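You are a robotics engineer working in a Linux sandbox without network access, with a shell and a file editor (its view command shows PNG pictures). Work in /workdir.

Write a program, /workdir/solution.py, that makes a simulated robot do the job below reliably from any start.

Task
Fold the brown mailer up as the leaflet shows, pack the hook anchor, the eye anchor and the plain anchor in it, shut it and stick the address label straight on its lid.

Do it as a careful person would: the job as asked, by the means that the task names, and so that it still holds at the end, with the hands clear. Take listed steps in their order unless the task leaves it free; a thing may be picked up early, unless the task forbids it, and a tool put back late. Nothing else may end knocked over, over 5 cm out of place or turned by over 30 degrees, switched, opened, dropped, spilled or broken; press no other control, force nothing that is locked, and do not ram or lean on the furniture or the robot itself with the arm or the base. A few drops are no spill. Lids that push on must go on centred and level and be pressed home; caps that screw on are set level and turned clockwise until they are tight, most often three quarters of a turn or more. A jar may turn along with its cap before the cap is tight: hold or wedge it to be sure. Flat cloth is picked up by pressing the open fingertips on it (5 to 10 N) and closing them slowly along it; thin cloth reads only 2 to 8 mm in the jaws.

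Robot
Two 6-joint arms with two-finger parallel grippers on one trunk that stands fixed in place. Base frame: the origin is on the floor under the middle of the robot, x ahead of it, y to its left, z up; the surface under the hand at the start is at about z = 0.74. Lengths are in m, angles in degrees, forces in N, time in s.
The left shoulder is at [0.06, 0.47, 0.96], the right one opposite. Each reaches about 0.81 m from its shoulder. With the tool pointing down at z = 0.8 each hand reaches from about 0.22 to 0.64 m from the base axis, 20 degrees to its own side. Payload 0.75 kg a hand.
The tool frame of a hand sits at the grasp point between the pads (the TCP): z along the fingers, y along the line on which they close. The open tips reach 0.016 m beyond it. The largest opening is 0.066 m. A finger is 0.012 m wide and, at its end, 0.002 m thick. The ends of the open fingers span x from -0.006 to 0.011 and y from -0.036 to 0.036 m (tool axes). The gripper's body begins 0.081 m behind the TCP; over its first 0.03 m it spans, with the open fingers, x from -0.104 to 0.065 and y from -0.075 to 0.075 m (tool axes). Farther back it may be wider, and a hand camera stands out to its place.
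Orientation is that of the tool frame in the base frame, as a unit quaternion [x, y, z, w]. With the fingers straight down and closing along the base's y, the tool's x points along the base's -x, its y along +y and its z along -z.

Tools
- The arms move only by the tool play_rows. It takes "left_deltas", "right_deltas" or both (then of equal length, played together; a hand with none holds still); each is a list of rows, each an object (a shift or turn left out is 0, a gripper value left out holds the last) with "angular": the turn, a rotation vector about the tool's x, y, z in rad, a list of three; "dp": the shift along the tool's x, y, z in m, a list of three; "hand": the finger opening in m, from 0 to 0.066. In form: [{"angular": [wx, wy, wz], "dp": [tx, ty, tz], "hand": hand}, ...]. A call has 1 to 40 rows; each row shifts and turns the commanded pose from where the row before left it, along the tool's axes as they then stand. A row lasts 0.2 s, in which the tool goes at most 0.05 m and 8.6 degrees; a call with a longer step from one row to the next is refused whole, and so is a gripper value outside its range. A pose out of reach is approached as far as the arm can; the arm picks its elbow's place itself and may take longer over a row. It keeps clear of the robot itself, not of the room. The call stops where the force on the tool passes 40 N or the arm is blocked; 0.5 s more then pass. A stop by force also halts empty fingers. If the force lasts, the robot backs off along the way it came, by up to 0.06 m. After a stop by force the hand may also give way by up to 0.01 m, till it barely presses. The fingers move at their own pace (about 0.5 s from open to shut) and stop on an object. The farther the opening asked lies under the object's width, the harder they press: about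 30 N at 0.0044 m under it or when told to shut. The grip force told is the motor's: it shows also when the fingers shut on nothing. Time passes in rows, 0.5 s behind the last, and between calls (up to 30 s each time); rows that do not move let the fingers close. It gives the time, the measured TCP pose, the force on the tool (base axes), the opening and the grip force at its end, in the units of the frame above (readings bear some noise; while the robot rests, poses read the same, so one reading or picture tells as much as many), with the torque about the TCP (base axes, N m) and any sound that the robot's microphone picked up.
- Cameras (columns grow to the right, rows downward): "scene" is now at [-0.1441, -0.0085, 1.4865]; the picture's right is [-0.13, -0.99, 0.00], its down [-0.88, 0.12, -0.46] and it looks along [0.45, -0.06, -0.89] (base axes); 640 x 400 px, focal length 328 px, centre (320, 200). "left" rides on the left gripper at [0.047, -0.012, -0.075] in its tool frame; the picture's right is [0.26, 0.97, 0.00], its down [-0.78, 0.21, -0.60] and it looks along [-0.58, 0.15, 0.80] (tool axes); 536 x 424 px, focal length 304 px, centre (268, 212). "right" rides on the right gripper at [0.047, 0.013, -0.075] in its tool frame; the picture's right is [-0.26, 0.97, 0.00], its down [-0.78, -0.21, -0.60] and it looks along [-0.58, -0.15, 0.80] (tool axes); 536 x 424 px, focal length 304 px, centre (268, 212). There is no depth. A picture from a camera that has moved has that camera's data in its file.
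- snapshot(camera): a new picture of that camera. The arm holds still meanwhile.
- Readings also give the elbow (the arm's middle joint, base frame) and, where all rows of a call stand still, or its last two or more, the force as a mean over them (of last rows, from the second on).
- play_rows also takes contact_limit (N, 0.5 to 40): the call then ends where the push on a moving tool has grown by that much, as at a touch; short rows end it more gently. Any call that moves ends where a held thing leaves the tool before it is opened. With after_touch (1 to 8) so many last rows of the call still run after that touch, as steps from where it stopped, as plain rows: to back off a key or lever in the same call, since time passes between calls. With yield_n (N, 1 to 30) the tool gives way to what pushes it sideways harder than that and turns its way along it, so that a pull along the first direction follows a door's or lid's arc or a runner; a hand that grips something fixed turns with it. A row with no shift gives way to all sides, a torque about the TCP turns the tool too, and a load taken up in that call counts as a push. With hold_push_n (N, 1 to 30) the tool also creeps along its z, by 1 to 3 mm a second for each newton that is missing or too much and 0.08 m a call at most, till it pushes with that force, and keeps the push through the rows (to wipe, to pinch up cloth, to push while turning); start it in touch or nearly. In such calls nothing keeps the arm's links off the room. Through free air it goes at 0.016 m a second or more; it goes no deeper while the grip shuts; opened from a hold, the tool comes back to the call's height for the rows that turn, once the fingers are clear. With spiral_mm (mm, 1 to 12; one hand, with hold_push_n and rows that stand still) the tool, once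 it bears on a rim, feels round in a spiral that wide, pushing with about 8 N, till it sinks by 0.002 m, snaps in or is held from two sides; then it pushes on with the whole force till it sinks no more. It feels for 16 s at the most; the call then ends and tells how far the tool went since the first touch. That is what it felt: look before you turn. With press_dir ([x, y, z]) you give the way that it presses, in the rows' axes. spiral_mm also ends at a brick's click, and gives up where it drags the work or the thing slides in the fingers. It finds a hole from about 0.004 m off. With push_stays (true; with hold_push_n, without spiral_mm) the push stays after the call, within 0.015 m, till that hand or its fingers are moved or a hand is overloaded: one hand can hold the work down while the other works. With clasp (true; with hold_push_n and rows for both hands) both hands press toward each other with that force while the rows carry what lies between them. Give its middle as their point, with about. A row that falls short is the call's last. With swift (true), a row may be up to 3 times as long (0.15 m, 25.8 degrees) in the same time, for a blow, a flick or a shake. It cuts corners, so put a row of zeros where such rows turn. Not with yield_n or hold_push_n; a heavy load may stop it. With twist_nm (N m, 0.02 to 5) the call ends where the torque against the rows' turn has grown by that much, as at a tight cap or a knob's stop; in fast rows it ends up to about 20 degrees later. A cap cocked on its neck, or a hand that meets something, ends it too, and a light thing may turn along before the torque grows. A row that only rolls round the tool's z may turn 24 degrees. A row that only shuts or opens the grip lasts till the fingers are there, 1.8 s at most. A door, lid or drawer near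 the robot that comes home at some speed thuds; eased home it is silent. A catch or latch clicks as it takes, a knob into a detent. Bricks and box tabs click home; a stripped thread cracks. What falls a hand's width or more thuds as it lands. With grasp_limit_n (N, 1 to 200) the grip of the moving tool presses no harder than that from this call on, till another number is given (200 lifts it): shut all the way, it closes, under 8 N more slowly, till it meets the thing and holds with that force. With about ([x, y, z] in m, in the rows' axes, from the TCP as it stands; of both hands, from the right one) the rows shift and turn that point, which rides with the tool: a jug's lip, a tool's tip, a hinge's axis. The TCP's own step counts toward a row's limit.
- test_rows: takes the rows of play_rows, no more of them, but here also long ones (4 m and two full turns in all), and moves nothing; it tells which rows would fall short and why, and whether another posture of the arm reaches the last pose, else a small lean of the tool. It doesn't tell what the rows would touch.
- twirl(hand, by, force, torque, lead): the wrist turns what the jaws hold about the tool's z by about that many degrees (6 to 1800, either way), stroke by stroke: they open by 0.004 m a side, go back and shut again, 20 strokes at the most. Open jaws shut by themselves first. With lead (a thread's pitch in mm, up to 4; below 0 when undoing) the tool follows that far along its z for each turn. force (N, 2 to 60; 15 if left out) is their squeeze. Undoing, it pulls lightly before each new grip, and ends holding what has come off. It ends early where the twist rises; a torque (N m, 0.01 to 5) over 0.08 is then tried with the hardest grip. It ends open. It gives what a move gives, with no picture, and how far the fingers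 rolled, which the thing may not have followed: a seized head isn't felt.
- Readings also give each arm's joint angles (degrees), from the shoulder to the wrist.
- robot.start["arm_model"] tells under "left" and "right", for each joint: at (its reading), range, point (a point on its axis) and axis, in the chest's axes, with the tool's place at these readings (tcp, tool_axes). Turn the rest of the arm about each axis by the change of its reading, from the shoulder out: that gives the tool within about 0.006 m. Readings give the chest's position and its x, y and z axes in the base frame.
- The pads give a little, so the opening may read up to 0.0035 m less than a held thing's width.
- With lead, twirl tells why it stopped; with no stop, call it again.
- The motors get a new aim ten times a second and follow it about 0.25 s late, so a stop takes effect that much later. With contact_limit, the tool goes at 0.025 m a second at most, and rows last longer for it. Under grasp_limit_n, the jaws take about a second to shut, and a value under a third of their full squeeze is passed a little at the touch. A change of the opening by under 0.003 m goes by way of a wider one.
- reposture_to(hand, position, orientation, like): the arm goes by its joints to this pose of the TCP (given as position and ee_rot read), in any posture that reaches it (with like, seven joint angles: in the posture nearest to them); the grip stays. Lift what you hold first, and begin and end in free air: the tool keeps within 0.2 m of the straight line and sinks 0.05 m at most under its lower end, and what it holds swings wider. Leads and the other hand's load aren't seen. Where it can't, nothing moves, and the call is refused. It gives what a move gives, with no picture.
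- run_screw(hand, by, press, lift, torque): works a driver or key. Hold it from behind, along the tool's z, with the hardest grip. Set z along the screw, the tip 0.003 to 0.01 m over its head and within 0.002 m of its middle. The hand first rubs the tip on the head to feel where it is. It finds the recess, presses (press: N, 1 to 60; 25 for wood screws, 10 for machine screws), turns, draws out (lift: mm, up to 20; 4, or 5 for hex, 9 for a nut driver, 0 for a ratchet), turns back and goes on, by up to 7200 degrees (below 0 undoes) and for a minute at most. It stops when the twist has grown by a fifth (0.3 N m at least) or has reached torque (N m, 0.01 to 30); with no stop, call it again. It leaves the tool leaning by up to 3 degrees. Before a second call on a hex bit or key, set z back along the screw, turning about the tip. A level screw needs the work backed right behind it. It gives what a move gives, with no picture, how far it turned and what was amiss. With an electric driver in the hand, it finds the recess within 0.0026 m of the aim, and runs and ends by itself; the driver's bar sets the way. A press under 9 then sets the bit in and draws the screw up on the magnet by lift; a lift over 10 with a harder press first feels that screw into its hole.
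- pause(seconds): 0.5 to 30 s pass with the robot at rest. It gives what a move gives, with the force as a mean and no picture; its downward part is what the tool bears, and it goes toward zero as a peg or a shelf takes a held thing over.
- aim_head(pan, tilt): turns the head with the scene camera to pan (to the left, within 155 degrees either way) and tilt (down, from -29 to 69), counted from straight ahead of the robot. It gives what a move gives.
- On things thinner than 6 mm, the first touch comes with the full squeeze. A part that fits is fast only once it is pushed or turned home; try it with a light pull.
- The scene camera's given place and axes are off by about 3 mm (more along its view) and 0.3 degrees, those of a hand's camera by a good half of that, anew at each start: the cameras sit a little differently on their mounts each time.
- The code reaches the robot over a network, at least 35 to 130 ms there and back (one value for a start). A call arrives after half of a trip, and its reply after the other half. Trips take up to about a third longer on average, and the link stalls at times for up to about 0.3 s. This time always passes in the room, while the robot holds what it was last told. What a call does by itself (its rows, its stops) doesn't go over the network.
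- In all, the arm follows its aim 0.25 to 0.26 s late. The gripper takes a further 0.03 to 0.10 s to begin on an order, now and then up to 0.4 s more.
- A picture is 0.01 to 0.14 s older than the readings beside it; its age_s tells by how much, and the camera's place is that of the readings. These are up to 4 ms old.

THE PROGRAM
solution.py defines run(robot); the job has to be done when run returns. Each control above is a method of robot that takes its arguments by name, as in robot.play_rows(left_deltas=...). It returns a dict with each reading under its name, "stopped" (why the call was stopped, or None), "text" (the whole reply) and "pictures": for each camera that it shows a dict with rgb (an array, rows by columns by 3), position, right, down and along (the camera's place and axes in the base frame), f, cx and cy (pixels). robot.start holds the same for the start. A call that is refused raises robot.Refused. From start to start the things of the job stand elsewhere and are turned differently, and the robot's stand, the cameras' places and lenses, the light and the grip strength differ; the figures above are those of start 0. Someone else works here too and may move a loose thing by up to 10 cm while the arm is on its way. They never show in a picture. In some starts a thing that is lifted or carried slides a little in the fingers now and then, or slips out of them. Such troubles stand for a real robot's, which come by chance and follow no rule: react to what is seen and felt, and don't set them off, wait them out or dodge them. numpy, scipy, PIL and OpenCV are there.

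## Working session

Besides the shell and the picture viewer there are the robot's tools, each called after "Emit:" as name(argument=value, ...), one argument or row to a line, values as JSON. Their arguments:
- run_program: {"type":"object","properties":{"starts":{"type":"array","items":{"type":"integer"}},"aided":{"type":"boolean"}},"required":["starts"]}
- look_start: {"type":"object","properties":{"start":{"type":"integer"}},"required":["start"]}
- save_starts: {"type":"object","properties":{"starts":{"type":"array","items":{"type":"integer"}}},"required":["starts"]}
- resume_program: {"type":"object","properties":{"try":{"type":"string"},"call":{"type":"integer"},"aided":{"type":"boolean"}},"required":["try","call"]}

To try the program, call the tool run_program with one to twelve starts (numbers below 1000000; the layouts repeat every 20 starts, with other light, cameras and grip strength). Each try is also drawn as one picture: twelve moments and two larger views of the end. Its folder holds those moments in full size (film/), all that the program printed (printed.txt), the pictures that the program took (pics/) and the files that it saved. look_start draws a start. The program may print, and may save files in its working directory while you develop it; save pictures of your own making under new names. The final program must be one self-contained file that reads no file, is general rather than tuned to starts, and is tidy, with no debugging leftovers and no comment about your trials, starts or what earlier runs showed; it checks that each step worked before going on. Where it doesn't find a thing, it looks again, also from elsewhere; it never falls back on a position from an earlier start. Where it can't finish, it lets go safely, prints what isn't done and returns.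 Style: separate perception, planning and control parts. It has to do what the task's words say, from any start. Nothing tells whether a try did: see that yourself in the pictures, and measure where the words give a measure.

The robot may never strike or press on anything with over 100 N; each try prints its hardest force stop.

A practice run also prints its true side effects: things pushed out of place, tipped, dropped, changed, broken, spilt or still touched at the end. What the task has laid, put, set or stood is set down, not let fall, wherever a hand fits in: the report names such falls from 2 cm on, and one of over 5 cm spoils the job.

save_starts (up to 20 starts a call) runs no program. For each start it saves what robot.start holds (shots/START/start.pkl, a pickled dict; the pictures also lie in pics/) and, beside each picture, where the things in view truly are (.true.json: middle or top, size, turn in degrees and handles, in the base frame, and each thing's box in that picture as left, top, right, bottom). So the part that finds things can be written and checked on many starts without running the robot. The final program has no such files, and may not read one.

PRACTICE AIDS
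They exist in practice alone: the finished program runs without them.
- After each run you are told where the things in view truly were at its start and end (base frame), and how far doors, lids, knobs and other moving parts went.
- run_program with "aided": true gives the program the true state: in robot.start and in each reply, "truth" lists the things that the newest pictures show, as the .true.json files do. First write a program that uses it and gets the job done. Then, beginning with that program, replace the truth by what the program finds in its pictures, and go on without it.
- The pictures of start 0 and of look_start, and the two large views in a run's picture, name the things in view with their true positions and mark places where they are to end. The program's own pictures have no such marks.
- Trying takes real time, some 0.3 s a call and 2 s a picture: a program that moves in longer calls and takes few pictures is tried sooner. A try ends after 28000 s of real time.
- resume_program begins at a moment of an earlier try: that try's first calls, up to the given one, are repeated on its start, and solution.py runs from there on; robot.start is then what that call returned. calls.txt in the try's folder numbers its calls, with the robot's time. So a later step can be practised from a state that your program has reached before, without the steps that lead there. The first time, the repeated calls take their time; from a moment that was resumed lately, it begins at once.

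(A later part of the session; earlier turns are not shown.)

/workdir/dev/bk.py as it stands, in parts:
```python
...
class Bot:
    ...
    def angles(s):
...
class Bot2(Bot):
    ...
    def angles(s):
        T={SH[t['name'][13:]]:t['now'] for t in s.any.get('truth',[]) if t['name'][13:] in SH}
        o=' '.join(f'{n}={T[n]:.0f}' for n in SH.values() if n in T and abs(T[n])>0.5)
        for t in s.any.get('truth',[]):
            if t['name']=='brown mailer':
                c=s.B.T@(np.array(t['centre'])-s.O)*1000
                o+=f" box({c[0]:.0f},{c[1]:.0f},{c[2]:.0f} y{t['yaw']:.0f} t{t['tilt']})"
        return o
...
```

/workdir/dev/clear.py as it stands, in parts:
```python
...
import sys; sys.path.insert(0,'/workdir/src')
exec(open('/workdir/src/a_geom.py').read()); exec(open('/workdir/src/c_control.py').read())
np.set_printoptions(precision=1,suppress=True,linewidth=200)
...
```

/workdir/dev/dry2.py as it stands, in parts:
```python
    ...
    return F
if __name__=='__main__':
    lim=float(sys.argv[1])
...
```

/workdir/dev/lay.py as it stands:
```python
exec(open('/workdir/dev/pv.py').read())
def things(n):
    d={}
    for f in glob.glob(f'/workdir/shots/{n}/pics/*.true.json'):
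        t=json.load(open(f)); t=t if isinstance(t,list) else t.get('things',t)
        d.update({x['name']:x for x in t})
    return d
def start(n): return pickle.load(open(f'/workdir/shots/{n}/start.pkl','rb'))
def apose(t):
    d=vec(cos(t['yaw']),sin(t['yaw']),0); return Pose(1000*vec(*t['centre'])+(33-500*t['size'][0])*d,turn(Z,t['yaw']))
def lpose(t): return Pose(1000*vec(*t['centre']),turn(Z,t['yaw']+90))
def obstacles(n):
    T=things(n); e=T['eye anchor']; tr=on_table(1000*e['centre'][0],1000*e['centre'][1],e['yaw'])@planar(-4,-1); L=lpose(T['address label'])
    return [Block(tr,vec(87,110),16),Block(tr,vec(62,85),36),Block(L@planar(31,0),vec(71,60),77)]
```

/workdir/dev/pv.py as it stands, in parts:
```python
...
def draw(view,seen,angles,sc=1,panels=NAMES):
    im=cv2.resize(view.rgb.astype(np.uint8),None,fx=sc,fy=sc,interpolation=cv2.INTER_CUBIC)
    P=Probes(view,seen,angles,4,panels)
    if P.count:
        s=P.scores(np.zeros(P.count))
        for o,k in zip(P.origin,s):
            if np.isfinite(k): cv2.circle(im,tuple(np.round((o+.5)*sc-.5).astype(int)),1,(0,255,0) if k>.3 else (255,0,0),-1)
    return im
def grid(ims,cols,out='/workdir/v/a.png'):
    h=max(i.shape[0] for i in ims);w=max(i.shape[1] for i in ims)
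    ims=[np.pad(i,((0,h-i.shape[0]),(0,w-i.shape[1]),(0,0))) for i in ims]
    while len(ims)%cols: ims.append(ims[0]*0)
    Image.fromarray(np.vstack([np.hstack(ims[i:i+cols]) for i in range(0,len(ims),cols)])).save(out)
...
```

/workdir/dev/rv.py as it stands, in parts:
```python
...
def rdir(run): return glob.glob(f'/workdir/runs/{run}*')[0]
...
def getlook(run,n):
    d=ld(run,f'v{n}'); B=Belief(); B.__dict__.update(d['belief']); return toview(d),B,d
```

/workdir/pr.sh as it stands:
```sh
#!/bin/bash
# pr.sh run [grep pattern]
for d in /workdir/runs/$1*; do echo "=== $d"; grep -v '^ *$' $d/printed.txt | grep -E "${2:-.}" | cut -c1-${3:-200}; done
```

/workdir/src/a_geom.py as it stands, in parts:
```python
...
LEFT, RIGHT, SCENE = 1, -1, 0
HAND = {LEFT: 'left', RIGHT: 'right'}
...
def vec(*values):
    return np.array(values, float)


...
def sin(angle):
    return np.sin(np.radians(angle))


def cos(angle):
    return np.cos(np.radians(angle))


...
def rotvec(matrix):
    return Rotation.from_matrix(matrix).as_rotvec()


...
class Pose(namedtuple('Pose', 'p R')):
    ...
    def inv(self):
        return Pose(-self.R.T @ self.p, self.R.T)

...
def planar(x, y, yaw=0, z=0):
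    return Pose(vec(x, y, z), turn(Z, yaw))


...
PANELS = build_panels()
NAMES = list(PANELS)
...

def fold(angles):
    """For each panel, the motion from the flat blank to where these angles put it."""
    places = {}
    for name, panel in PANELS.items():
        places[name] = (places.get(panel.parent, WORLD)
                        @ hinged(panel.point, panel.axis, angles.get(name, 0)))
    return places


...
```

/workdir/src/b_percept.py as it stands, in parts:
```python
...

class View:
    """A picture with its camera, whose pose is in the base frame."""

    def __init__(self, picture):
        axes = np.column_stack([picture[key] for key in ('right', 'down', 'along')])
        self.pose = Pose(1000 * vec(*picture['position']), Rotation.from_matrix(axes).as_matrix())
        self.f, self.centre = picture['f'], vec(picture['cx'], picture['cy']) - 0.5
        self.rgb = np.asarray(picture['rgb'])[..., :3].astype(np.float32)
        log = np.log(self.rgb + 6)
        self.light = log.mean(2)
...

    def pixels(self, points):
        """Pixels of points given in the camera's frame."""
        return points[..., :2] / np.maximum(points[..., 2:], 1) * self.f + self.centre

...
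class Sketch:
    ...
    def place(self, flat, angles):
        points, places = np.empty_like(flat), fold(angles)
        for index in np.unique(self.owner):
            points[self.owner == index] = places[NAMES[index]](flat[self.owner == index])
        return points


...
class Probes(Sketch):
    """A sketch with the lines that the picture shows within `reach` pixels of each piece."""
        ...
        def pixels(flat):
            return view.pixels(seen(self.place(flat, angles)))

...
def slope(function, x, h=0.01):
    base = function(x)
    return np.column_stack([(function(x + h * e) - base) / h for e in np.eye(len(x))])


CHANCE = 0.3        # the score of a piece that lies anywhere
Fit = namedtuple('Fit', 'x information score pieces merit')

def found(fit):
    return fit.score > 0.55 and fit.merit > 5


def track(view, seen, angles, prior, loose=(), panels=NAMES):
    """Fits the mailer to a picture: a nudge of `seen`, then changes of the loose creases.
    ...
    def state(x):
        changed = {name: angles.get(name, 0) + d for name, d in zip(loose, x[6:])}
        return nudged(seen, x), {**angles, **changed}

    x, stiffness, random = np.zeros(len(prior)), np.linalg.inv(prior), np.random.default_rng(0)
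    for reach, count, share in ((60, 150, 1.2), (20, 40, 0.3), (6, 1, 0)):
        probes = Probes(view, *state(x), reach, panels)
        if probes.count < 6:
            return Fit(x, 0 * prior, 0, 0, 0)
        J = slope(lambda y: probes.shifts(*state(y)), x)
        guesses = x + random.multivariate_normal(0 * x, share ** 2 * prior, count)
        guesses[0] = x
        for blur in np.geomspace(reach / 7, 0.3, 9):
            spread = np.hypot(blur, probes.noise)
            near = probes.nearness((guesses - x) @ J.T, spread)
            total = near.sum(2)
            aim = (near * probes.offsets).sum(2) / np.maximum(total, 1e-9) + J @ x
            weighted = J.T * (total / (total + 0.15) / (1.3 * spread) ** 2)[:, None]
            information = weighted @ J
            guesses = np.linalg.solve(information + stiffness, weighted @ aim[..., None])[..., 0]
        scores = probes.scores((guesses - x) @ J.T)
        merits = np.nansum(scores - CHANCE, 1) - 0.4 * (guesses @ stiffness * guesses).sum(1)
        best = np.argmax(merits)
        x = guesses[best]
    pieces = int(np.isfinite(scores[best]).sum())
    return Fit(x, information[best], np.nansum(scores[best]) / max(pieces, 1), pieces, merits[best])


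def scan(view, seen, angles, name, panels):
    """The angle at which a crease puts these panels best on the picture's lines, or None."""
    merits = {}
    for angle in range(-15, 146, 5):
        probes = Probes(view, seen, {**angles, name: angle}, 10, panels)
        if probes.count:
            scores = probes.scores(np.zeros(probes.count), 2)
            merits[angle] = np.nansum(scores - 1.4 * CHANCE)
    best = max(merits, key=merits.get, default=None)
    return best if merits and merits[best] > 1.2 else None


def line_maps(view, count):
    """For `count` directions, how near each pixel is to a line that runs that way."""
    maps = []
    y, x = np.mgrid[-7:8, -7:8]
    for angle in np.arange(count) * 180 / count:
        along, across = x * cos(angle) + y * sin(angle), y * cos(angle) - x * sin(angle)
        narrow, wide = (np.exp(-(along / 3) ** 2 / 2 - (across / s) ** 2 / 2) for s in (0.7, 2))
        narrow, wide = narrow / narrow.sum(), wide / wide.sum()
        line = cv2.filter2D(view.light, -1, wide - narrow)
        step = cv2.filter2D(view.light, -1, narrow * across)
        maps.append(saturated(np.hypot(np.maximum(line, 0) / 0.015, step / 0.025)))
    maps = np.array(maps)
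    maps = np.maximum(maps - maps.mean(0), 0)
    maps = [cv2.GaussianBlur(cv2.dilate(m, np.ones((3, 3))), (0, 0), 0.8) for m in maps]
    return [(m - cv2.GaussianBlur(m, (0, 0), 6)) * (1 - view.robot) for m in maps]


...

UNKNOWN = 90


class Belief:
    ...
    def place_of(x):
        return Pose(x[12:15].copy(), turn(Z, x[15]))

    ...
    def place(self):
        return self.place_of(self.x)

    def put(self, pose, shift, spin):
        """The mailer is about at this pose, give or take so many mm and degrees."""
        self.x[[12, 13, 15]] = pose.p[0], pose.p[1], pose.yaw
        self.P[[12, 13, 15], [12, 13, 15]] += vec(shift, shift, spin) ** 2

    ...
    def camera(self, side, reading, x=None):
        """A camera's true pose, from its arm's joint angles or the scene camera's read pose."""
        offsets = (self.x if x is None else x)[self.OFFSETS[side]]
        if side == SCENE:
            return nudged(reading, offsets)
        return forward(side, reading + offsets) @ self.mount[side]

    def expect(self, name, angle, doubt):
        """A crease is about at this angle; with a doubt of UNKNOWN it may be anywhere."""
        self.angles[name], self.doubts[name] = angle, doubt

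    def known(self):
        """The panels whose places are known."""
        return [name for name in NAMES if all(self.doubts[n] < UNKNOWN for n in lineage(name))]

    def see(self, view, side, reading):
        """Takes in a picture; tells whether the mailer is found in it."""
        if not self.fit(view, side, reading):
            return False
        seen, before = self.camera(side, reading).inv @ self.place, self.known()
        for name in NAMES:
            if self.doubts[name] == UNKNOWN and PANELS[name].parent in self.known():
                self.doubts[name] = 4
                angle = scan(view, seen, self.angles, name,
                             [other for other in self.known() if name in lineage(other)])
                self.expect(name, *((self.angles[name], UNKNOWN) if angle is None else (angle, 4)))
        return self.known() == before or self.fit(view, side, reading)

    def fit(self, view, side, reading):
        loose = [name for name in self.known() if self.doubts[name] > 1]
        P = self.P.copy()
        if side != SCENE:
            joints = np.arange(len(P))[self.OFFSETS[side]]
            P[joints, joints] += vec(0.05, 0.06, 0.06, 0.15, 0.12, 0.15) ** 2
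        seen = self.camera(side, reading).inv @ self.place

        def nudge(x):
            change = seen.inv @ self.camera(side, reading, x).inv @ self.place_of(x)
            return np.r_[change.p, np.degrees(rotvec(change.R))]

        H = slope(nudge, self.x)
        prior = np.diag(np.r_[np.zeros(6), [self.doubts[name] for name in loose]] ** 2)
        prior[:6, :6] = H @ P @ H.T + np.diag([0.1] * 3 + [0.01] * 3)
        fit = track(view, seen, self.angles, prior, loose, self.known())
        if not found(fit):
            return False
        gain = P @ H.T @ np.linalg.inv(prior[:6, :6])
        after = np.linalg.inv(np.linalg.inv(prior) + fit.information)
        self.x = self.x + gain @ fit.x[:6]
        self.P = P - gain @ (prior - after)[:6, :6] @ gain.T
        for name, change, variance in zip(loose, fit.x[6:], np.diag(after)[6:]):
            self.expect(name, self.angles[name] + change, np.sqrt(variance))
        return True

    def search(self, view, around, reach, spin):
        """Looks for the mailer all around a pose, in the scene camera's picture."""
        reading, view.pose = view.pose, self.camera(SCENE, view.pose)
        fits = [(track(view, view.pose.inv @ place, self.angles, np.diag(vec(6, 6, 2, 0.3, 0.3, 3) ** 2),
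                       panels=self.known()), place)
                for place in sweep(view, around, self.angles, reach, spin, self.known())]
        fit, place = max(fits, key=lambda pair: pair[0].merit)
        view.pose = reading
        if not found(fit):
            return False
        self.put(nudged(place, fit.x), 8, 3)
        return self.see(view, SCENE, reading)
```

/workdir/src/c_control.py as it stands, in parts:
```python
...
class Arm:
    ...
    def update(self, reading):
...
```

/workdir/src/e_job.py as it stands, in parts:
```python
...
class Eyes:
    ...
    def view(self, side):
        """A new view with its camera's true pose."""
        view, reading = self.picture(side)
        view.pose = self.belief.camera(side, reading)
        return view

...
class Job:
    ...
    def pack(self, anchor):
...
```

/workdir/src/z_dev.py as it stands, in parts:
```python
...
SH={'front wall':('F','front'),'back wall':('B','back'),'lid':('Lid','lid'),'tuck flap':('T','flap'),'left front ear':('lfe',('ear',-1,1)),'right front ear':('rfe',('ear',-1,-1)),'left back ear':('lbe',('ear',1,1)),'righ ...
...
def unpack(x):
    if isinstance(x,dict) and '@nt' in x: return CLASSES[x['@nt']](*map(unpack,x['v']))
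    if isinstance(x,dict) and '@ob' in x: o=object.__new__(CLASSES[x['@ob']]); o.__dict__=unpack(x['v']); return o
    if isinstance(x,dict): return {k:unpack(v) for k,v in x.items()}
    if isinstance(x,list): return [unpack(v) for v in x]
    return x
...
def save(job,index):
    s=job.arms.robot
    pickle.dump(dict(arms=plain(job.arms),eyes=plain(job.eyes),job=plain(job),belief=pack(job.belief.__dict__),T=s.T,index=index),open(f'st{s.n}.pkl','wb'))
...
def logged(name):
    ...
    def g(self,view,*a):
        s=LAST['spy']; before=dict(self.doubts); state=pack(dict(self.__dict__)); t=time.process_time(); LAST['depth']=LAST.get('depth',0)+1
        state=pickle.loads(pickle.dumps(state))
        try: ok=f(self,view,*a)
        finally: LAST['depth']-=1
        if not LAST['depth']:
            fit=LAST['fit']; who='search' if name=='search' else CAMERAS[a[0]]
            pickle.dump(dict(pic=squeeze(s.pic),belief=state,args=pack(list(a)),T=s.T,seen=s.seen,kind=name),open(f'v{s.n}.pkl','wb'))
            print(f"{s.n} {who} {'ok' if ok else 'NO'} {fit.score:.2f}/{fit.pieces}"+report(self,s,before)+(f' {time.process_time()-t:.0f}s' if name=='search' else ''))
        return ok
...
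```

```bash
cd /workdir; ./pr.sh 057_start3 . 170 | tail -n +25 | grep -v "park:" | grep -v "hover.*l(3[23].,4" | head -75
```

```text
37 right ok 0.61/121 err(-4.1,0.5,-1.3,0.7) at(341,-17,10)
38   near raise_wall:1862 r(-71,-145,22) e(5.6,2.6,2.9) F(-0,-1,4) w35.8
39   work raise_wall:1862 r(-81,-111,22) e(-6.4,-0.2,-1.2) F(-3,2,-9) w3.1
40   near raise_wall:1864 r(-75,-112,26) e(-13.2,2.3,-1.4) F(-11,-4,6) w7.6
41   work raise_wall:1870 r(-50,-118,23) e(-10.9,-2.8,2.2) F(-16,-7,11) w3.0
45 right ok 0.68/72 err(-4.1,-0.8,-1.1,2.6) at(341,-15,8) F86/87 lfe-10/-14? rfe-3/-1
46 left NO 0.35/91 err(-4.1,-0.8,-1.1,2.6) at(341,-15,8) lfe-10/-14?
46 left ok 0.60/82 err(2.0,4.0,-1.1,-0.7) at(341,-15,8) lfe-10/-14?
## 46 raise the back wall t=127
48 search ok 0.77/124 err(-0.6,0.8,-1.1,0.4) at(341,-15,8) 4s
49   hover raise_wall:1858 r(70,-124,10) e(-10.1,-5.9,-9.1) F(0,-0,4) w66.0
50 right ok 0.73/117 err(-1.1,0.1,-1.1,0.8) at(341,-15,8)
51   near raise_wall:1858 r(82,-121,8) e(1.9,-3.1,-1.7) F(-9,-5,4) w66.0
53   work raise_wall:1858 r(77,-113,18) e(-3.1,0.1,-0.1) F(-5,-10,22) w59.3
55 right ok 0.71/96 err(-4.2,0.8,-1.0,1.6) at(344,-15,7) rbe11/14
58   hover raise_wall:1860 r(69,-147,97) e(-6.1,0.6,-5.7) F(-11,-3,1) w36.1
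60 left ok 0.70/129 err(-2.9,0.7,-1.1,1.2) at(344,-15,7) lfe-13/-14
61   near raise_wall:1861 l(3,22,17) e(-2.1,1.7,-3.2) F(0,-1,3) w0.0
62   work raise_wall:1861 l(7,21,5) e(2.0,0.5,-0.0) F(3,-9,12) w0.0
64 right ok 0.68/129 err(-3.3,-0.3,-1.0,1.0) at(344,-13,7) lfe-13/-14
65   near raise_wall:1862 r(72,-148,15) e(-2.4,-0.3,-2.8) F(2,-0,3) w36.1
66   work raise_wall:1862 r(77,-112,25) e(3.6,-0.2,0.7) F(-8,-1,2) w3.5
67   near raise_wall:1864 r(67,-119,23) e(1.1,-2.1,-1.0) F(8,2,-5) w2.5
70   near raise_wall:1869 l(-22,204,22) e(-2.0,-0.5,1.5) F(1,-1,3) w0.0
71   work raise_wall:1869 l(-20,205,5) e(-0.2,0.8,-0.4) F(-0,-1,9) w0.0
72   work raise_wall:1870 r(43,-119,25) e(3.5,-3.5,3.3) F(7,0,-0) w4.2
76 right ok 0.56/130 err(-1.5,-3.1,-0.9,0.0) at(342,-10,8) lfe-13/-14 rbe-0/0 lw-0/0 rw-3/0
77 left NO 0.39/91 err(-1.5,-3.1,-0.9,0.0) at(342,-10,8) lfe-13/-14 lw-0/0
77 left ok 0.60/90 err(0.1,5.0,-0.7,1.2) at(342,-10,8) lfe-13/-14 lw0/0
## 77 fold the ears in on the right t=207
81 search ok 0.79/126 err(0.4,2.3,-0.7,-0.1) at(342,-10,8) lw-2/0 5s
84 left ok 0.70/82 err(-0.7,2.7,-0.4,0.4) at(342,-10,8)
85 right ok 0.72/82 err(-0.3,1.8,-0.6,0.7) at(342,-10,8)
86   near fold_ears:1885 l(-14,136,15) e(-1.7,1.2,-0.2) F(2,1,3) w0.1 r(-13,-138,16) e(-0.8,-3.1,0.9) F(-0,2,4) w0.0
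87   work fold_ears:1885 l(79,140,4) e(6.3,1.4,0.7) F(1,-1,6) w0.1 r(12,-125,3) e(3.2,-0.9,-0.2) F(-4,-4,6) w0.0
92 search ok 0.67/120 err(3.1,0.9,-0.6,0.5) at(392,0,-4) lw-4/0 4s
94 right ok 0.69/87 err(1.9,1.0,-0.4,0.4) at(392,0,-4) B85/80
95   near fold_ears:1886 r(-6,-189,9) e(-0.4,-0.0,-0.3) F(1,0,3) w64.1
97   work fold_ears:1886 r(-5,-182,17) e(1.0,-1.5,-5.0) F(5,-3,20) w51.5
99 right ok 0.62/94 err(1.9,-4.1,-0.4,0.6) at(392,5,-4) B85/79 T-3/-0 Ri6/1
101   hover fold_ears:1887 l(-17,39,82) e(-4.0,4.2,-13.3) F(-7,8,2) w64.0
102 left ok 0.61/91 err(0.5,-4.0,-0.3,0.9) at(392,5,-4) B85/79 lw-4/0
103   near fold_ears:1887 l(-15,38,15) e(-1.8,2.5,-4.9) F(-0,1,4) w0.1
104   work fold_ears:1887 l(-10,34,5) e(2.7,-0.8,0.3) F(2,-7,15) w0.1
108 right NO 0.49/103 err(0.6,-5.0,-0.3,0.9) at(392,6,-4) B85/79
108 right NO 0.49/111 err(0.6,-5.0,-0.3,0.9) at(392,6,-4) B85/79
Trying to fold the ears in on the right: the mailer does not look as expected.
120 search ok 0.66/119 err(3.4,0.2,-0.3,1.0) at(392,9,-4) lw-5/0 5s
122 right ok 0.67/80 err(2.2,-1.3,-0.2,0.8) at(392,9,-4) B85/79
123   near fold_ears:1886 r(-6,-189,10) e(0.4,-0.4,0.1) F(1,0,3) w66.0
125   work fold_ears:1886 r(-4,-181,21) e(1.8,-1.2,-1.5) F(-0,-10,24) w59.7
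127 right ok 0.67/93 err(0.1,0.5,-0.2,1.7) at(394,7,-5) B85/79 T-4/-0 Ri13/12
130 left ok 0.68/99 err(0.1,0.9,-0.3,1.6) at(394,7,-5) B85/79 Ri16/12 lw-5/0
131   near fold_ears:1887 l(-15,34,17) e(-1.8,-0.6,-3.3) F(-0,-1,4) w0.0
132   work fold_ears:1887 l(-11,39,4) e(2.1,3.7,-1.0) F(0,-3,13) w0.0
136 right NO 0.43/109 err(0.1,0.9,-0.3,1.6) at(394,7,-5) B85/79 Ri16/12
136 right NO 0.47/101 err(0.1,0.9,-0.3,1.6) at(394,7,-5) B85/79 Ri16/12
Trying to fold the ears in on the right: the mailer does not look as expected.
148 search ok 0.65/120 err(2.9,0.2,-0.3,0.7) at(394,8,-5) Ri16/12 lw-7/0 5s
150 right ok 0.67/83 err(2.4,-0.1,-0.2,0.9) at(394,8,-5) B85/79 Ri16/12
151   near fold_ears:1886 r(-8,-191,8) e(-1.9,-2.5,-1.0) F(-4,-5,4) w65.9
153   work fold_ears:1886 r(-6,-179,19) e(-0.2,1.4,-3.6) F(2,-4,21) w56.9
155 right ok 0.71/95 err(1.3,0.8,-0.3,0.7) at(395,7,-5) B85/79 T-5/-0 Ri21/26
158 left ok 0.63/103 err(0.9,0.9,-0.3,0.8) at(395,7,-5) B85/79 Ri23/26 lw-7/0
159   near fold_ears:1887 l(-13,37,18) e(0.1,2.3,-1.5) F(2,-0,4) w0.0
160   work fold_ears:1887 l(-12,36,4) e(1.0,0.8,-1.2) F(0,-4,13) w0.0
164 right NO 0.42/101 err(1.0,-0.1,-0.3,0.8) at(395,8,-5) B85/79 Ri23/26
164 right NO 0.42/107 err(1.0,-0.1,-0.3,0.8) at(395,8,-5) B85/79 Ri23/26
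Trying to fold the ears in on the right: the mailer does not look as expected.
END 175 step 3/17 t=488 ['fold the ears in on the right x3 FAILED']
```

```bash
cd /workdir; sed -n '44,60p' runs/057_start7/calls.txt | cut -c1-300; ls runs/057_start7/film runs/057_start7/pics | tr '\n' ' '; cat dev/rv.py dev/pv.py
```

```text
44 114.2 s snapshot
45 115.8 s play_rows
46 121.2 s play_rows
47 123.0 s play_rows
48 127.8 s play_rows
49 134.4 s pause
50 137.8 s play_rows
51 139.0 s play_rows
52 140.1 s play_rows
53 141.7 s play_rows
54 143.3 s play_rows
55 144.4 s play_rows
56 146.0 s play_rows
57 149.7 s play_rows
58 150.4 s reposture_to
59 151.2 s reposture_to
60 151.2 s snapshot
runs/057_start7/film: 00_0s.png 01_20s.png 02_35s.png 03_52s.png 04_74s.png 05_87s.png 06_113s.png 07_128s.png 08_151s.png 09_172s.png 10_190s.png 11_207s.png  runs/057_start7/pics: 000_left.json 000_left.png 000_right.json 000_right.png 000_scene.json 000_scene.png 003_scene.json 003_scene.png 006_left.json 006_left.png 007_right.json 007_right.png 010_left.json 010_left.png 011_right.json 011_right.png 014_left.json 014_left.png 015_right.json 015_right.png 017_scene.json 017_scene.png 020_left.json 020_left.png 021_right.json 021_right.png 027_scene.json 027_scene.png 030_left.json 030_left.png 031_right.json 031_right.png 037_scene.json 037_scene.png 040_right.json 040_right.png 046_right.json 046_right.png 050_left.json 050_left.png 055_right.json 055_right.png 075_scene.json 075_scene.png 078_left.json 078_left.png 079_right.json 079_right.png 085_scene.json 085_scene.png 088_right.json 088_right.png 093_scene.json 093_scene.png 095_right.json 095_right.png # tools for looking at a run of the Job
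exec(open('/workdir/dev/lay.py').read()); exec(open('/workdir/src/e_job.py').read())
_z=open('/workdir/src/z_dev.py').read(); exec(_z[_z.index('SH='):_z.index('def plain')])
def rdir(run): return glob.glob(f'/workdir/runs/{run}*')[0]
def ld(run,name): return unpack(pickle.load(open(f'{rdir(run)}/{name}.pkl','rb')))
def toview(d): return View({**d['pic'],'rgb':cv2.imdecode(d['pic']['rgb'],-1)})
def getlook(run,n):
    d=ld(run,f'v{n}'); B=Belief(); B.__dict__.update(d['belief']); return toview(d),B,d
import sys,pickle,time,glob,json
from PIL import Image
for f in ('a_geom','b_percept','b_things','c_plan','c_control'): exec(open(f'/workdir/src/{f}.py').read())
np.set_printoptions(precision=1,suppress=True,linewidth=200)
DQ18={LEFT:vec(-0.06,-0.24,0.36,1.01,-0.74,3.28),RIGHT:vec(0.38,0.39,-0.31,-1.88,0.39,1.56)}
def draw(view,seen,angles,sc=1,panels=NAMES):
    im=cv2.resize(view.rgb.astype(np.uint8),None,fx=sc,fy=sc,interpolation=cv2.INTER_CUBIC)
    P=Probes(view,seen,angles,4,panels)
    if P.count:
        s=P.scores(np.zeros(P.count))
        for o,k in zip(P.origin,s):
            if np.isfinite(k): cv2.circle(im,tuple(np.round((o+.5)*sc-.5).astype(int)),1,(0,255,0) if k>.3 else (255,0,0),-1)
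    return im
def grid(ims,cols,out='/workdir/v/a.png'):
    h=max(i.shape[0] for i in ims);w=max(i.shape[1] for i in ims)
    ims=[np.pad(i,((0,h-i.shape[0]),(0,w-i.shape[1]),(0,0))) for i in ims]
    while len(ims)%cols: ims.append(ims[0]*0)
    Image.fromarray(np.vstack([np.hstack(ims[i:i+cols]) for i in range(0,len(ims),cols)])).save(out)
def tbox(truth):
    for t in truth:
        if t['name']=='brown mailer': return on_table(1000*t['centre'][0],1000*t['centre'][1],t['yaw']+90)
SH={'front wall':'front','back wall':'back','lid':'lid','tuck flap':'flap','left front ear':('ear',-1,1),'right front ear':('ear',-1,-1),'left back ear':('ear',1,1),'right back ear':('ear',1,-1),'left outer wall':('outer',1),'right outer wall':('outer',-1),'left wall top':('top',1),'right wall top':('top',-1),'left inner wall':('inner',1),'right inner wall':('inner',-1),'left lid wing':('wing',1),'right lid wing':('wing',-1)}
def unpack(x):
    if isinstance(x,tuple) and len(x)==3 and isinstance(x[0],str) and x[0]=='POSE': return Pose(x[1],x[2])
    if isinstance(x,dict): return {k:unpack(v) for k,v in x.items()}
    return x
def shot(name):
    r,n=name.split('/'); d=pickle.load(open(glob.glob(f'/workdir/runs/{r}_*/{n}.pkl')[0],'rb'))
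    v=View(d['pic']); B=Belief(); o=unpack(d['bel']); n_=len(o['x']); B.x[:n_]=o['x']; B.P[:n_,:n_]=o['P']; B.mount=o['mount']; T=d['T']
    B.angles={v_:T['brown mailer '+k]['now'] for k,v_ in SH.items() if 'brown mailer '+k in T}
    box=tbox(T.values()); side=None
    for s in HAND:
        if np.linalg.norm(B.camera(s,d['q'][s]).p-v.pose.p)<60: side=s
    cam=v.pose if side is None else B.camera(side,d['q'][side])
    return v,B,box,side,cam,d
```

```bash
cd /workdir; cat > dev/show.py <<'EOF'
# show.py run:n ... : picture with the belief's lines after the look
exec(open('/workdir/dev/rv.py').read())
ims=[]
for a in sys.argv[1:]:
    run,n=a.split(':'); v,B,d=getlook(run,int(n))
    if d['kind']=='see':
        side,reading=d['args']; ok=B.see(v,side,reading)
        if not ok:
            ths=found; globals()['found']=lambda f:True; B.see(v,side,reading); globals()['found']=ths
        seen=B.camera(side,reading).inv@B.place
    else:
        reading=v.pose; ok=B.search(v,*d['args']); seen=B.camera(SCENE,reading).inv@B.place
    im=draw(v,seen,B.angles,1.4); cv2.putText(im,f'{a} {ok}',(5,15),0,.5,(255,255,0)); ims.append(im)
grid(ims,2)
EOF
python3 dev/show.py 057_start19:118 057_start3:108 057_start10:120 057_start10:70; python3 - <<'EOF'
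from PIL import Image
Image.open('/workdir/runs/057_start7/film/07_128s.png').save('/workdir/v/b.png')
EOF
```

```text
(no output)
```

View /workdir/v/a.png

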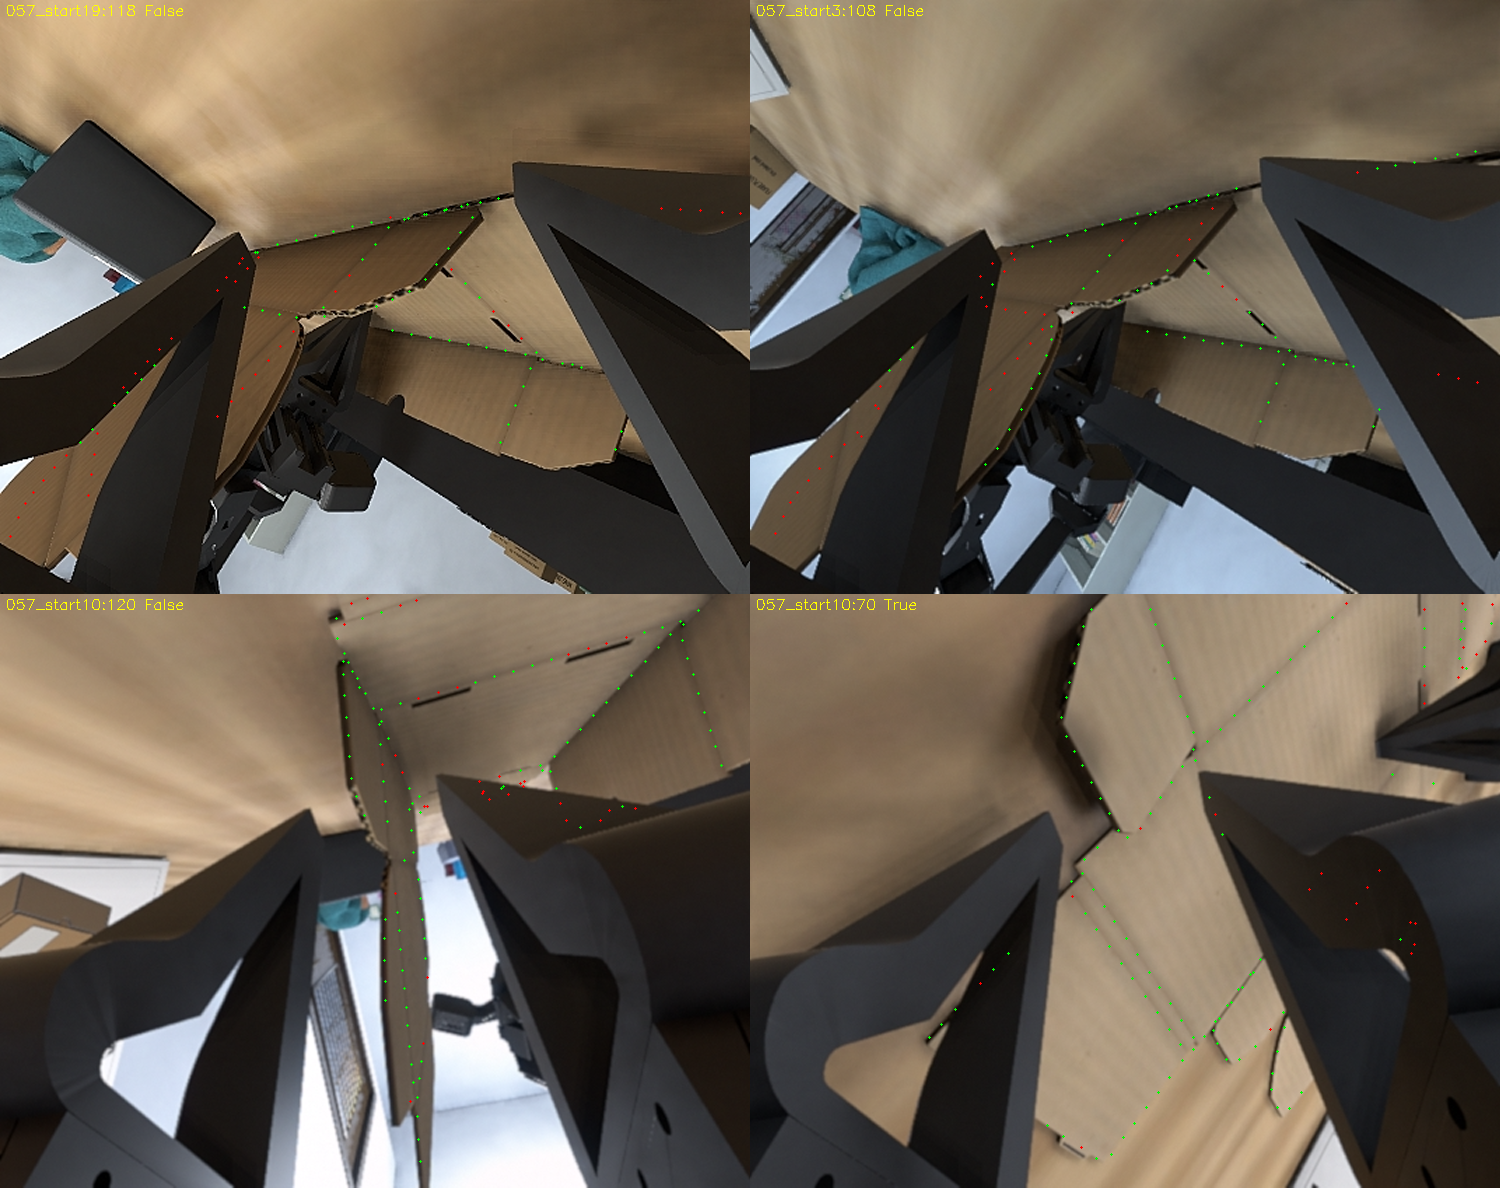

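View /workdir/v/b.png

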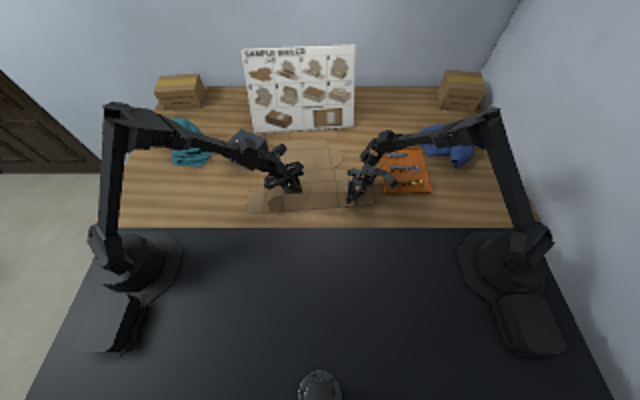

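```bash
cd /workdir; cat > dev/fm.py <<'EOF'
exec(open('/workdir/dev/rv.py').read())
def hull(view,mount,gap,flip):
    sl=[(-5.5,5.5,0,2,0),(-10,7.5,0,8,12),(-22,17,0,24,45),(-30,22,0,42,62),(-30,22,0,46,85)]
    pts=np.array([(x,flip*(gap/2+y),-s) for lo,hi,a,b,s in sl for x in(lo,hi) for y in(a,b)])
    return view.pixels(mount.inv(pts))
ims=[]
for a,gap in (('057_start19:118',66),('057_start10:120',30),('057_start10:70',36),('057_start10:79',0)):
    run,n=a.split(':'); v,B,d=getlook(run,int(n)); side=d['args'][0]
    im=np.clip(v.rgb*1.5,0,255).astype(np.uint8).copy()
    for f in(1,-1):
        px=hull(v,B.mount[side],gap,f); h=cv2.convexHull(np.clip(px,-3000,3000).astype(np.int32)); cv2.polylines(im,[h],True,(255,255,0),1)
        for p in px: cv2.circle(im,tuple(np.clip(p,-3000,3000).astype(int)),2,(255,0,0),-1)
    ims.append(im)
grid(ims,2)
EOF
python3 dev/fm.py
```

```text
(no output)
```

View /workdir/v/a.png

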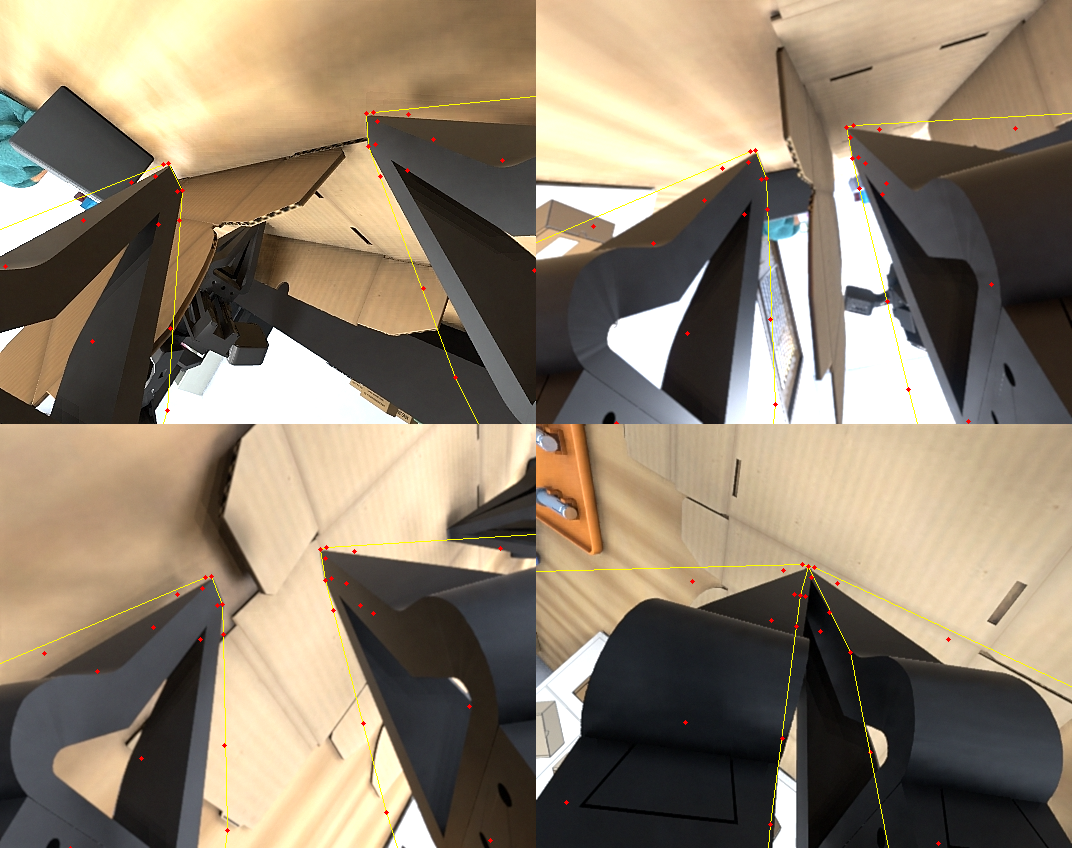

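```bash
cd /workdir; cp -r src old/src2; python3 - <<'EOF'
def sub(s,a,b,n=1):
    assert a in s,a
    return s.replace(a,b) if n==0 else s.replace(a,b,n)
p='/workdir/src/b_percept.py'; s=open(p).read()
s=sub(s,'''    def pixels(self, points):
''','''    def cover_fingers(self, mount, gap):
        """Marks where a hand's camera sees its own fingers."""
        for flip in (1, -1):
            corners = [(x, flip * (gap / 2 + y), -back)
                       for xs, ys, back in FINGER_SLICES for x in xs for y in ys]
            pixels = np.clip(self.pixels(mount.inv(corners)), -4000, 4000).astype(np.int32)
            cv2.fillConvexPoly(self.robot, cv2.convexHull(pixels), 1)

    def pixels(self, points):
''')
s=sub(s,'''class View:
''','''FINGER_SLICES = (((-5.5, 5.5), (0, 2), -0.5), ((-10, 7.5), (0, 7), 12), ((-22, 16), (2, 19), 45),
                 ((-30, 20), (4, 38), 62), ((-30, 20), (6, 46), 85))


class View:
''')
s=sub(s,"Fit = namedtuple('Fit', 'x information score pieces merit')","Fit = namedtuple('Fit', 'x information score pieces merit panels')")
s=sub(s,"return fit.score > 0.55 and fit.merit > 5","return fit.score > 0.52 and fit.merit > 5")
s=sub(s,"return Fit(x, 0 * prior, 0, 0, 0)","return Fit(x, 0 * prior, 0, 0, 0, {})")
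s=sub(s,'''    pieces = int(np.isfinite(scores[best]).sum())
    return Fit(x, information[best], np.nansum(scores[best]) / max(pieces, 1), pieces, merits[best])
''','''    scores, shown = scores[best], np.isfinite(scores[best])
    swung = np.where(probes.owner == probes.beside, probes.owner, probes.beside)
    return Fit(x, information[best], scores[shown].sum() / max(shown.sum(), 1), shown.sum(), merits[best],
               {name: scores[shown & (swung == index)] for index, name in enumerate(NAMES)})
''')
old=s[s.index("def scan("):s.index("def line_maps")]
new='''def belies(fit, name):
    """Whether the picture lacks the lines of a panel that should be in view."""
    scores = fit.panels[name]
    return len(scores) >= 4 and scores.mean() < 0.35


def scan(view, seen, angles, name):
    """The angle at which a crease puts its panel best on the picture's lines, or None."""
    index, merits = NAMES.index(name), {}
    for angle in range(-20, 126, 4):
        probes = Probes(view, seen, {**angles, name: angle}, 10, [name, *children(name)])
        if probes.count:
            scores = probes.scores(np.zeros(probes.count), 2)[probes.beside == index]
            merits[angle] = np.nansum(scores - 1.4 * CHANCE)
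    best = max(merits, key=merits.get, default=None)
    return best if merits and merits[best] > 1.2 else None


'''
s=sub(s,old,new)
s=sub(s,"UNKNOWN = 90\n","SURE, UNKNOWN = 5, 90       # doubts about a crease's angle\nCREEP = 2                   # how far a bent crease may move between two looks\n")
old=s[s.index("    def see(self"):s.index("    def search(self")]
new='''    def see(self, view, side, reading):
        """Takes in a picture; tells whether the mailer is found in it.

        A crease that is not where it was expected is looked for at all angles."""
        for name, doubt in self.doubts.items():
            self.doubts[name] = doubt and max(doubt, CREEP)
        fit, accept = self.fit(view, side, reading)
        belied = [name for name in self.known() if self.doubts[name] >= SURE
                  and (not found(fit) or belies(fit, name))]
        if belied:
            self.doubts.update(dict.fromkeys(belied, UNKNOWN))
            fit, accept = self.fit(view, side, reading)
        if not found(fit):
            return False
        accept()
        seen, before = self.camera(side, reading).inv @ self.place, self.known()
        for name in NAMES if side != SCENE else ():
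            if self.doubts[name] == UNKNOWN and PANELS[name].parent in self.known():
                angle = scan(view, seen, self.angles, name)
                if angle is not None:
                    self.expect(name, angle, SURE)
        if self.known() != before:
            self.fit(view, side, reading)[1]()
        return True

    def fit(self, view, side, reading):
        """The mailer's fit to a picture, and a function that takes it into the belief."""
        loose = [name for name in self.known() if self.doubts[name]]
        P = self.P.copy()
        if side != SCENE:
            joints = np.arange(len(P))[self.OFFSETS[side]]
            P[joints, joints] += vec(0.05, 0.06, 0.06, 0.15, 0.12, 0.15) ** 2
        seen = self.camera(side, reading).inv @ self.place

        def nudge(x):
            change = seen.inv @ self.camera(side, reading, x).inv @ self.place_of(x)
            return np.r_[change.p, np.degrees(rotvec(change.R))]

        H = slope(nudge, self.x)
        prior = np.diag(np.r_[np.zeros(6), [self.doubts[name] for name in loose]] ** 2)
        prior[:6, :6] = H @ P @ H.T + np.diag([0.1] * 3 + [0.01] * 3)
        fit = track(view, seen, self.angles, prior, loose, self.known())

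        def accept():
            gain = P @ H.T @ np.linalg.inv(prior[:6, :6])
            after = np.linalg.inv(np.linalg.inv(prior) + fit.information)
            self.x = self.x + gain @ fit.x[:6]
            self.P = P - gain @ (prior - after)[:6, :6] @ gain.T
            for name, change, variance in zip(loose, fit.x[6:], np.diag(after)[6:]):
                self.expect(name, self.angles[name] + change, np.sqrt(variance))

        return fit, accept

'''
s=sub(s,old,new)
open(p,'w').write(s)
p='/workdir/src/a_geom.py'; s=open(p).read()
s=sub(s,'''def fold(angles):''','''def children(name):
    return [other for other in NAMES if PANELS[other].parent == name]


def fold(angles):''')
open(p,'w').write(s)
EOF
cat > dev/ev.py <<'EOF'
# re-evaluates stored looks: ev.py mode run...
exec(open('/workdir/dev/rv.py').read())
import os,re
def guess_gap(v,mount):
    dark=v.robot>0.5; best=None
    for g in (0,14,26,30,36,48,66):
        w=copy(v); w.robot=v.robot*0; w.cover_fingers(mount,g); m=w.robot>0.5; m[260:]=False
        sc=(m&dark).sum()-(m&~dark).sum()
        if best is None or sc>best[0]: best=sc,g
    return best[1]
def looks(run):
    for n in sorted(int(os.path.basename(f)[1:-4]) for f in glob.glob(rdir(run)+'/v*.pkl')):
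        v,B,d=getlook(run,n)
        if d['kind']!='see': continue
        side,reading=d['args']; v.cover_fingers(B.mount[side],d['gap'] if 'gap' in d else guess_gap(v,B.mount[side]))
        yield n,v,B,d,side,reading
def truth(d): return {key:d['T']['brown mailer '+k]['now'] for k,(v,key) in SH.items() if 'brown mailer '+k in d['seen']}
SHORT={key:v for v,key in SH.values()}
if __name__=='__main__':
  mode=sys.argv[1]
  for run in sys.argv[2:]:
    for n,v,B,d,side,reading in looks(run):
        T=truth(d); o=f'{run[-7:]} {n} {HAND[side][0]}'
        if mode=='fit':
            for k in ('lid','flap',('wing',1),('wing',-1)):
                if abs(B.angles[k])<9: B.expect(k,0,0)
            B.doubt(3,1)
            for k in NAMES: B.doubts[k]=B.doubts[k] and max(B.doubts[k],3)
            fit,acc=B.fit(v,side,reading); acc(); o+=f' {fit.score:.2f}/{fit.pieces}'
            for k in NAMES:
                if B.doubts[k] and len(fit.panels[k]): o+=f" {SHORT[k]}{B.angles[k]:.0f}"+(f"/{T[k]:.0f}" if k in T else '')+f"[{fit.panels[k].mean():.2f}x{len(fit.panels[k])}]"
        if mode=='moved':
            r=np.random.default_rng(n); sc=[]
            for dist in (20,35,60,100):
                C=unpack(pickle.loads(pickle.dumps(pack(B)))); a=r.uniform(0,360); C.put(C.place@planar(dist*cos(a),dist*sin(a),r.uniform(-8,8)),10,4)
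                fit,acc=C.fit(v,side,reading); acc(); e=np.linalg.norm(C.place.p-B.place.p); o+=f' {fit.score:.2f}/{fit.pieces}/{fit.merit:.0f}:{e:.0f}'+('!!' if e>12 and found(fit) else '')
        print(o,flush=True)
EOF
export OMP_NUM_THREADS=1; (timeout 500 python3 dev/ev.py moved 057_start19 057_start3 > /tmp/b.txt 2>&1 &); timeout 500 python3 dev/ev.py fit 057_start19 057_start3 057_start10 057_start7| awk '$2>25' | cut -c1-230 | awk 'NR%2==0 || $4<"0.6"'
```

```text
start19 32 l 0.71/124
start19 44 r 0.80/82 F85/86[0.85x4] rfe-2/-2[0.91x20]
start19 50 l 0.69/82 F86[0.70x6] lfe-14/-13[0.80x15]
start19 60 r 0.73/127
start19 70 l 0.69/121 rbe11/12[0.49x2]
start19 86 r 0.66/96 F85[0.87x8] B82[0.54x10] rfe-3/-2[0.86x2] rbe-1/-0[0.94x9]
start19 94 l 0.72/84 F85[0.66x6] lfe-15/-13[0.82x15]
start19 105 r 0.73/96 rfe-4/-2[0.88x12] rbe2/-0[0.61x5]
start19 112 l 0.69/101 F84/86[0.75x15] rfe-2/-2[0.91x7] rbe-1/-0[0.93x4] Ri14/11[0.85x12]
start19 131 l 0.73/81 F85[0.75x7] lfe-14/-13[0.78x15]
start19 142 r 0.75/99 rfe-3/-2[0.87x11] rbe2/-0[0.61x7] Ri10/11[0.79x26]
start19 149 l 0.70/104 F84/86[0.88x16] rfe-2/-2[0.93x7] rbe-1/-0[0.92x5] Ri23/21[0.77x12]
start19 168 l 0.72/80 F84[0.65x7] lfe-14/-13[0.76x15]
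start19 179 l 0.73/78 F84[0.73x6] lfe-15/-13[0.74x15]
start19 190 r 0.78/96 rfe-3/-2[0.85x10] rbe1/-0[0.84x5] Ri19/21[0.87x27]
start19 197 l 0.67/103 F84/86[0.86x16] rfe-2/-2[0.82x7] rbe-2/-0[0.75x5] Ri24/29[0.52x11]
_start3 30 r 0.73/134 rfe11/14[0.94x21]
_start3 37 r 0.71/97 rfe13/14[0.89x19]
_start3 46 l 0.66/50
_start3 55 r 0.74/88 rbe11/14[0.89x22]
_start3 64 r 0.73/122 rbe14/14[0.91x15]
_start3 77 l 0.71/53
_start3 85 r 0.71/75 F86[0.84x7] rfe-2/-1[0.88x16]
_start3 99 r 0.65/87 rfe-2/-1[0.85x5] rbe0/0[0.64x14] Ri5/1[0.57x28]
_start3 108 r 0.74/72 F87/86[0.80x4] B80/79[0.56x9] lbe-6/-7[0.85x1] rfe-2[0.66x2] rbe-0/0[0.83x16]
_start3 127 r 0.70/88 rfe-2/-1[0.93x6] rbe1/0[0.87x10] Ri13/12[0.73x25]
_start3 136 r 0.78/77 F86/86[0.78x6] B79/79[0.68x10] lbe-6/-7[0.91x1] rfe-2[0.77x2] rbe0/0[0.87x16]
_start3 155 r 0.72/89 rfe-2/-1[0.85x6] rbe-0/0[0.85x10] Ri20/26[0.78x25]
_start3 164 r 0.75/78 F86/86[0.83x5] B79/79[0.64x11] lbe-6/-7[0.99x1] rfe-3[0.63x1] rbe-0/0[0.85x16]
start10 33 r 0.72/83
start10 42 r 0.72/109
start10 51 r 0.72/111
start10 63 r 0.70/145 rfe12/15[0.86x22]
start10 70 r 0.62/110 rfe15/15[0.83x21]
start10 79 l 0.67/81
start10 85 r 0.70/80 F85[0.81x6] rfe-3/-3[0.87x17]
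start10 99 r 0.72/88 rbe12/13[0.84x22]
start10 108 r 0.70/125 rbe13/13[0.91x17]
start10 132 r 0.34/37 B85/66[0.00x3] rbe-1/-0[0.57x15]
_start7 37 r 0.77/144 rfe11/14[0.85x22]
_start7 44 r 0.74/110 rfe14/14[0.87x21]
_start7 63 r 0.69/63
_start7 70 r 0.49/137 rfe7/-2[0.29x29]
_start7 77 r 0.49/136 rfe6/-2[0.26x28]
```

```bash
cd /workdir; sleep 60; grep -c . /tmp/b.txt; grep '!!' /tmp/b.txt | cut -c1-150; python3 - <<'EOF'
import re,numpy as np
L=[l.split()[3:] for l in open('/tmp/b.txt')]
for k in range(4):
    R=np.array([[float(x) for x in re.split('[/:]',l[k].rstrip('!'))] for l in L if len(l)==4])
    bad=R[:,3]>12; print(k,'right',(~bad).sum(),'wrong',bad.sum(),'wrong scores',np.sort(R[bad,0])[-6:],'right scores',np.sort(R[~bad,0])[:5])
EOF
```

```text
76
start19 5 l 0.73/118/49:16!! 0.73/118/47:18!! 0.18/128/-17:60 0.22/133/-13:100
start19 6 r 0.75/146/62:20!! 0.74/147/62:22!! 0.32/151/-3:41 0.29/127/-6:99
start19 190 r 0.35/122/3:38 0.60/66/20:32!! 0.37/113/3:40 0.25/87/-7:120
_start3 5 l 0.69/87/33:13!! 0.69/87/32:20!! 0.17/105/-16:58 0.33/73/-1:99
_start3 76 r 0.58/122/32:14!! 0.62/111/32:7 0.40/107/4:31 0.50/19/2:115
_start3 150 r 0.55/61/13:30!! 0.42/93/9:56 0.41/93/7:56 0.36/72/-1:72
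0 right 69 wrong 7 wrong scores [0.46 0.55 0.58 0.69 0.73 0.75] right scores [0.52 0.62 0.64 0.64 0.64]
1 right 55 wrong 21 wrong scores [0.45 0.48 0.6  0.69 0.73 0.74] right scores [0.38 0.48 0.56 0.57 0.58]
2 right 0 wrong 76 wrong scores [0.45 0.45 0.46 0.47 0.47 0.48] right scores []
3 right 0 wrong 76 wrong scores [0.47 0.5  0.5  0.54 0.57 0.63] right scores []
```

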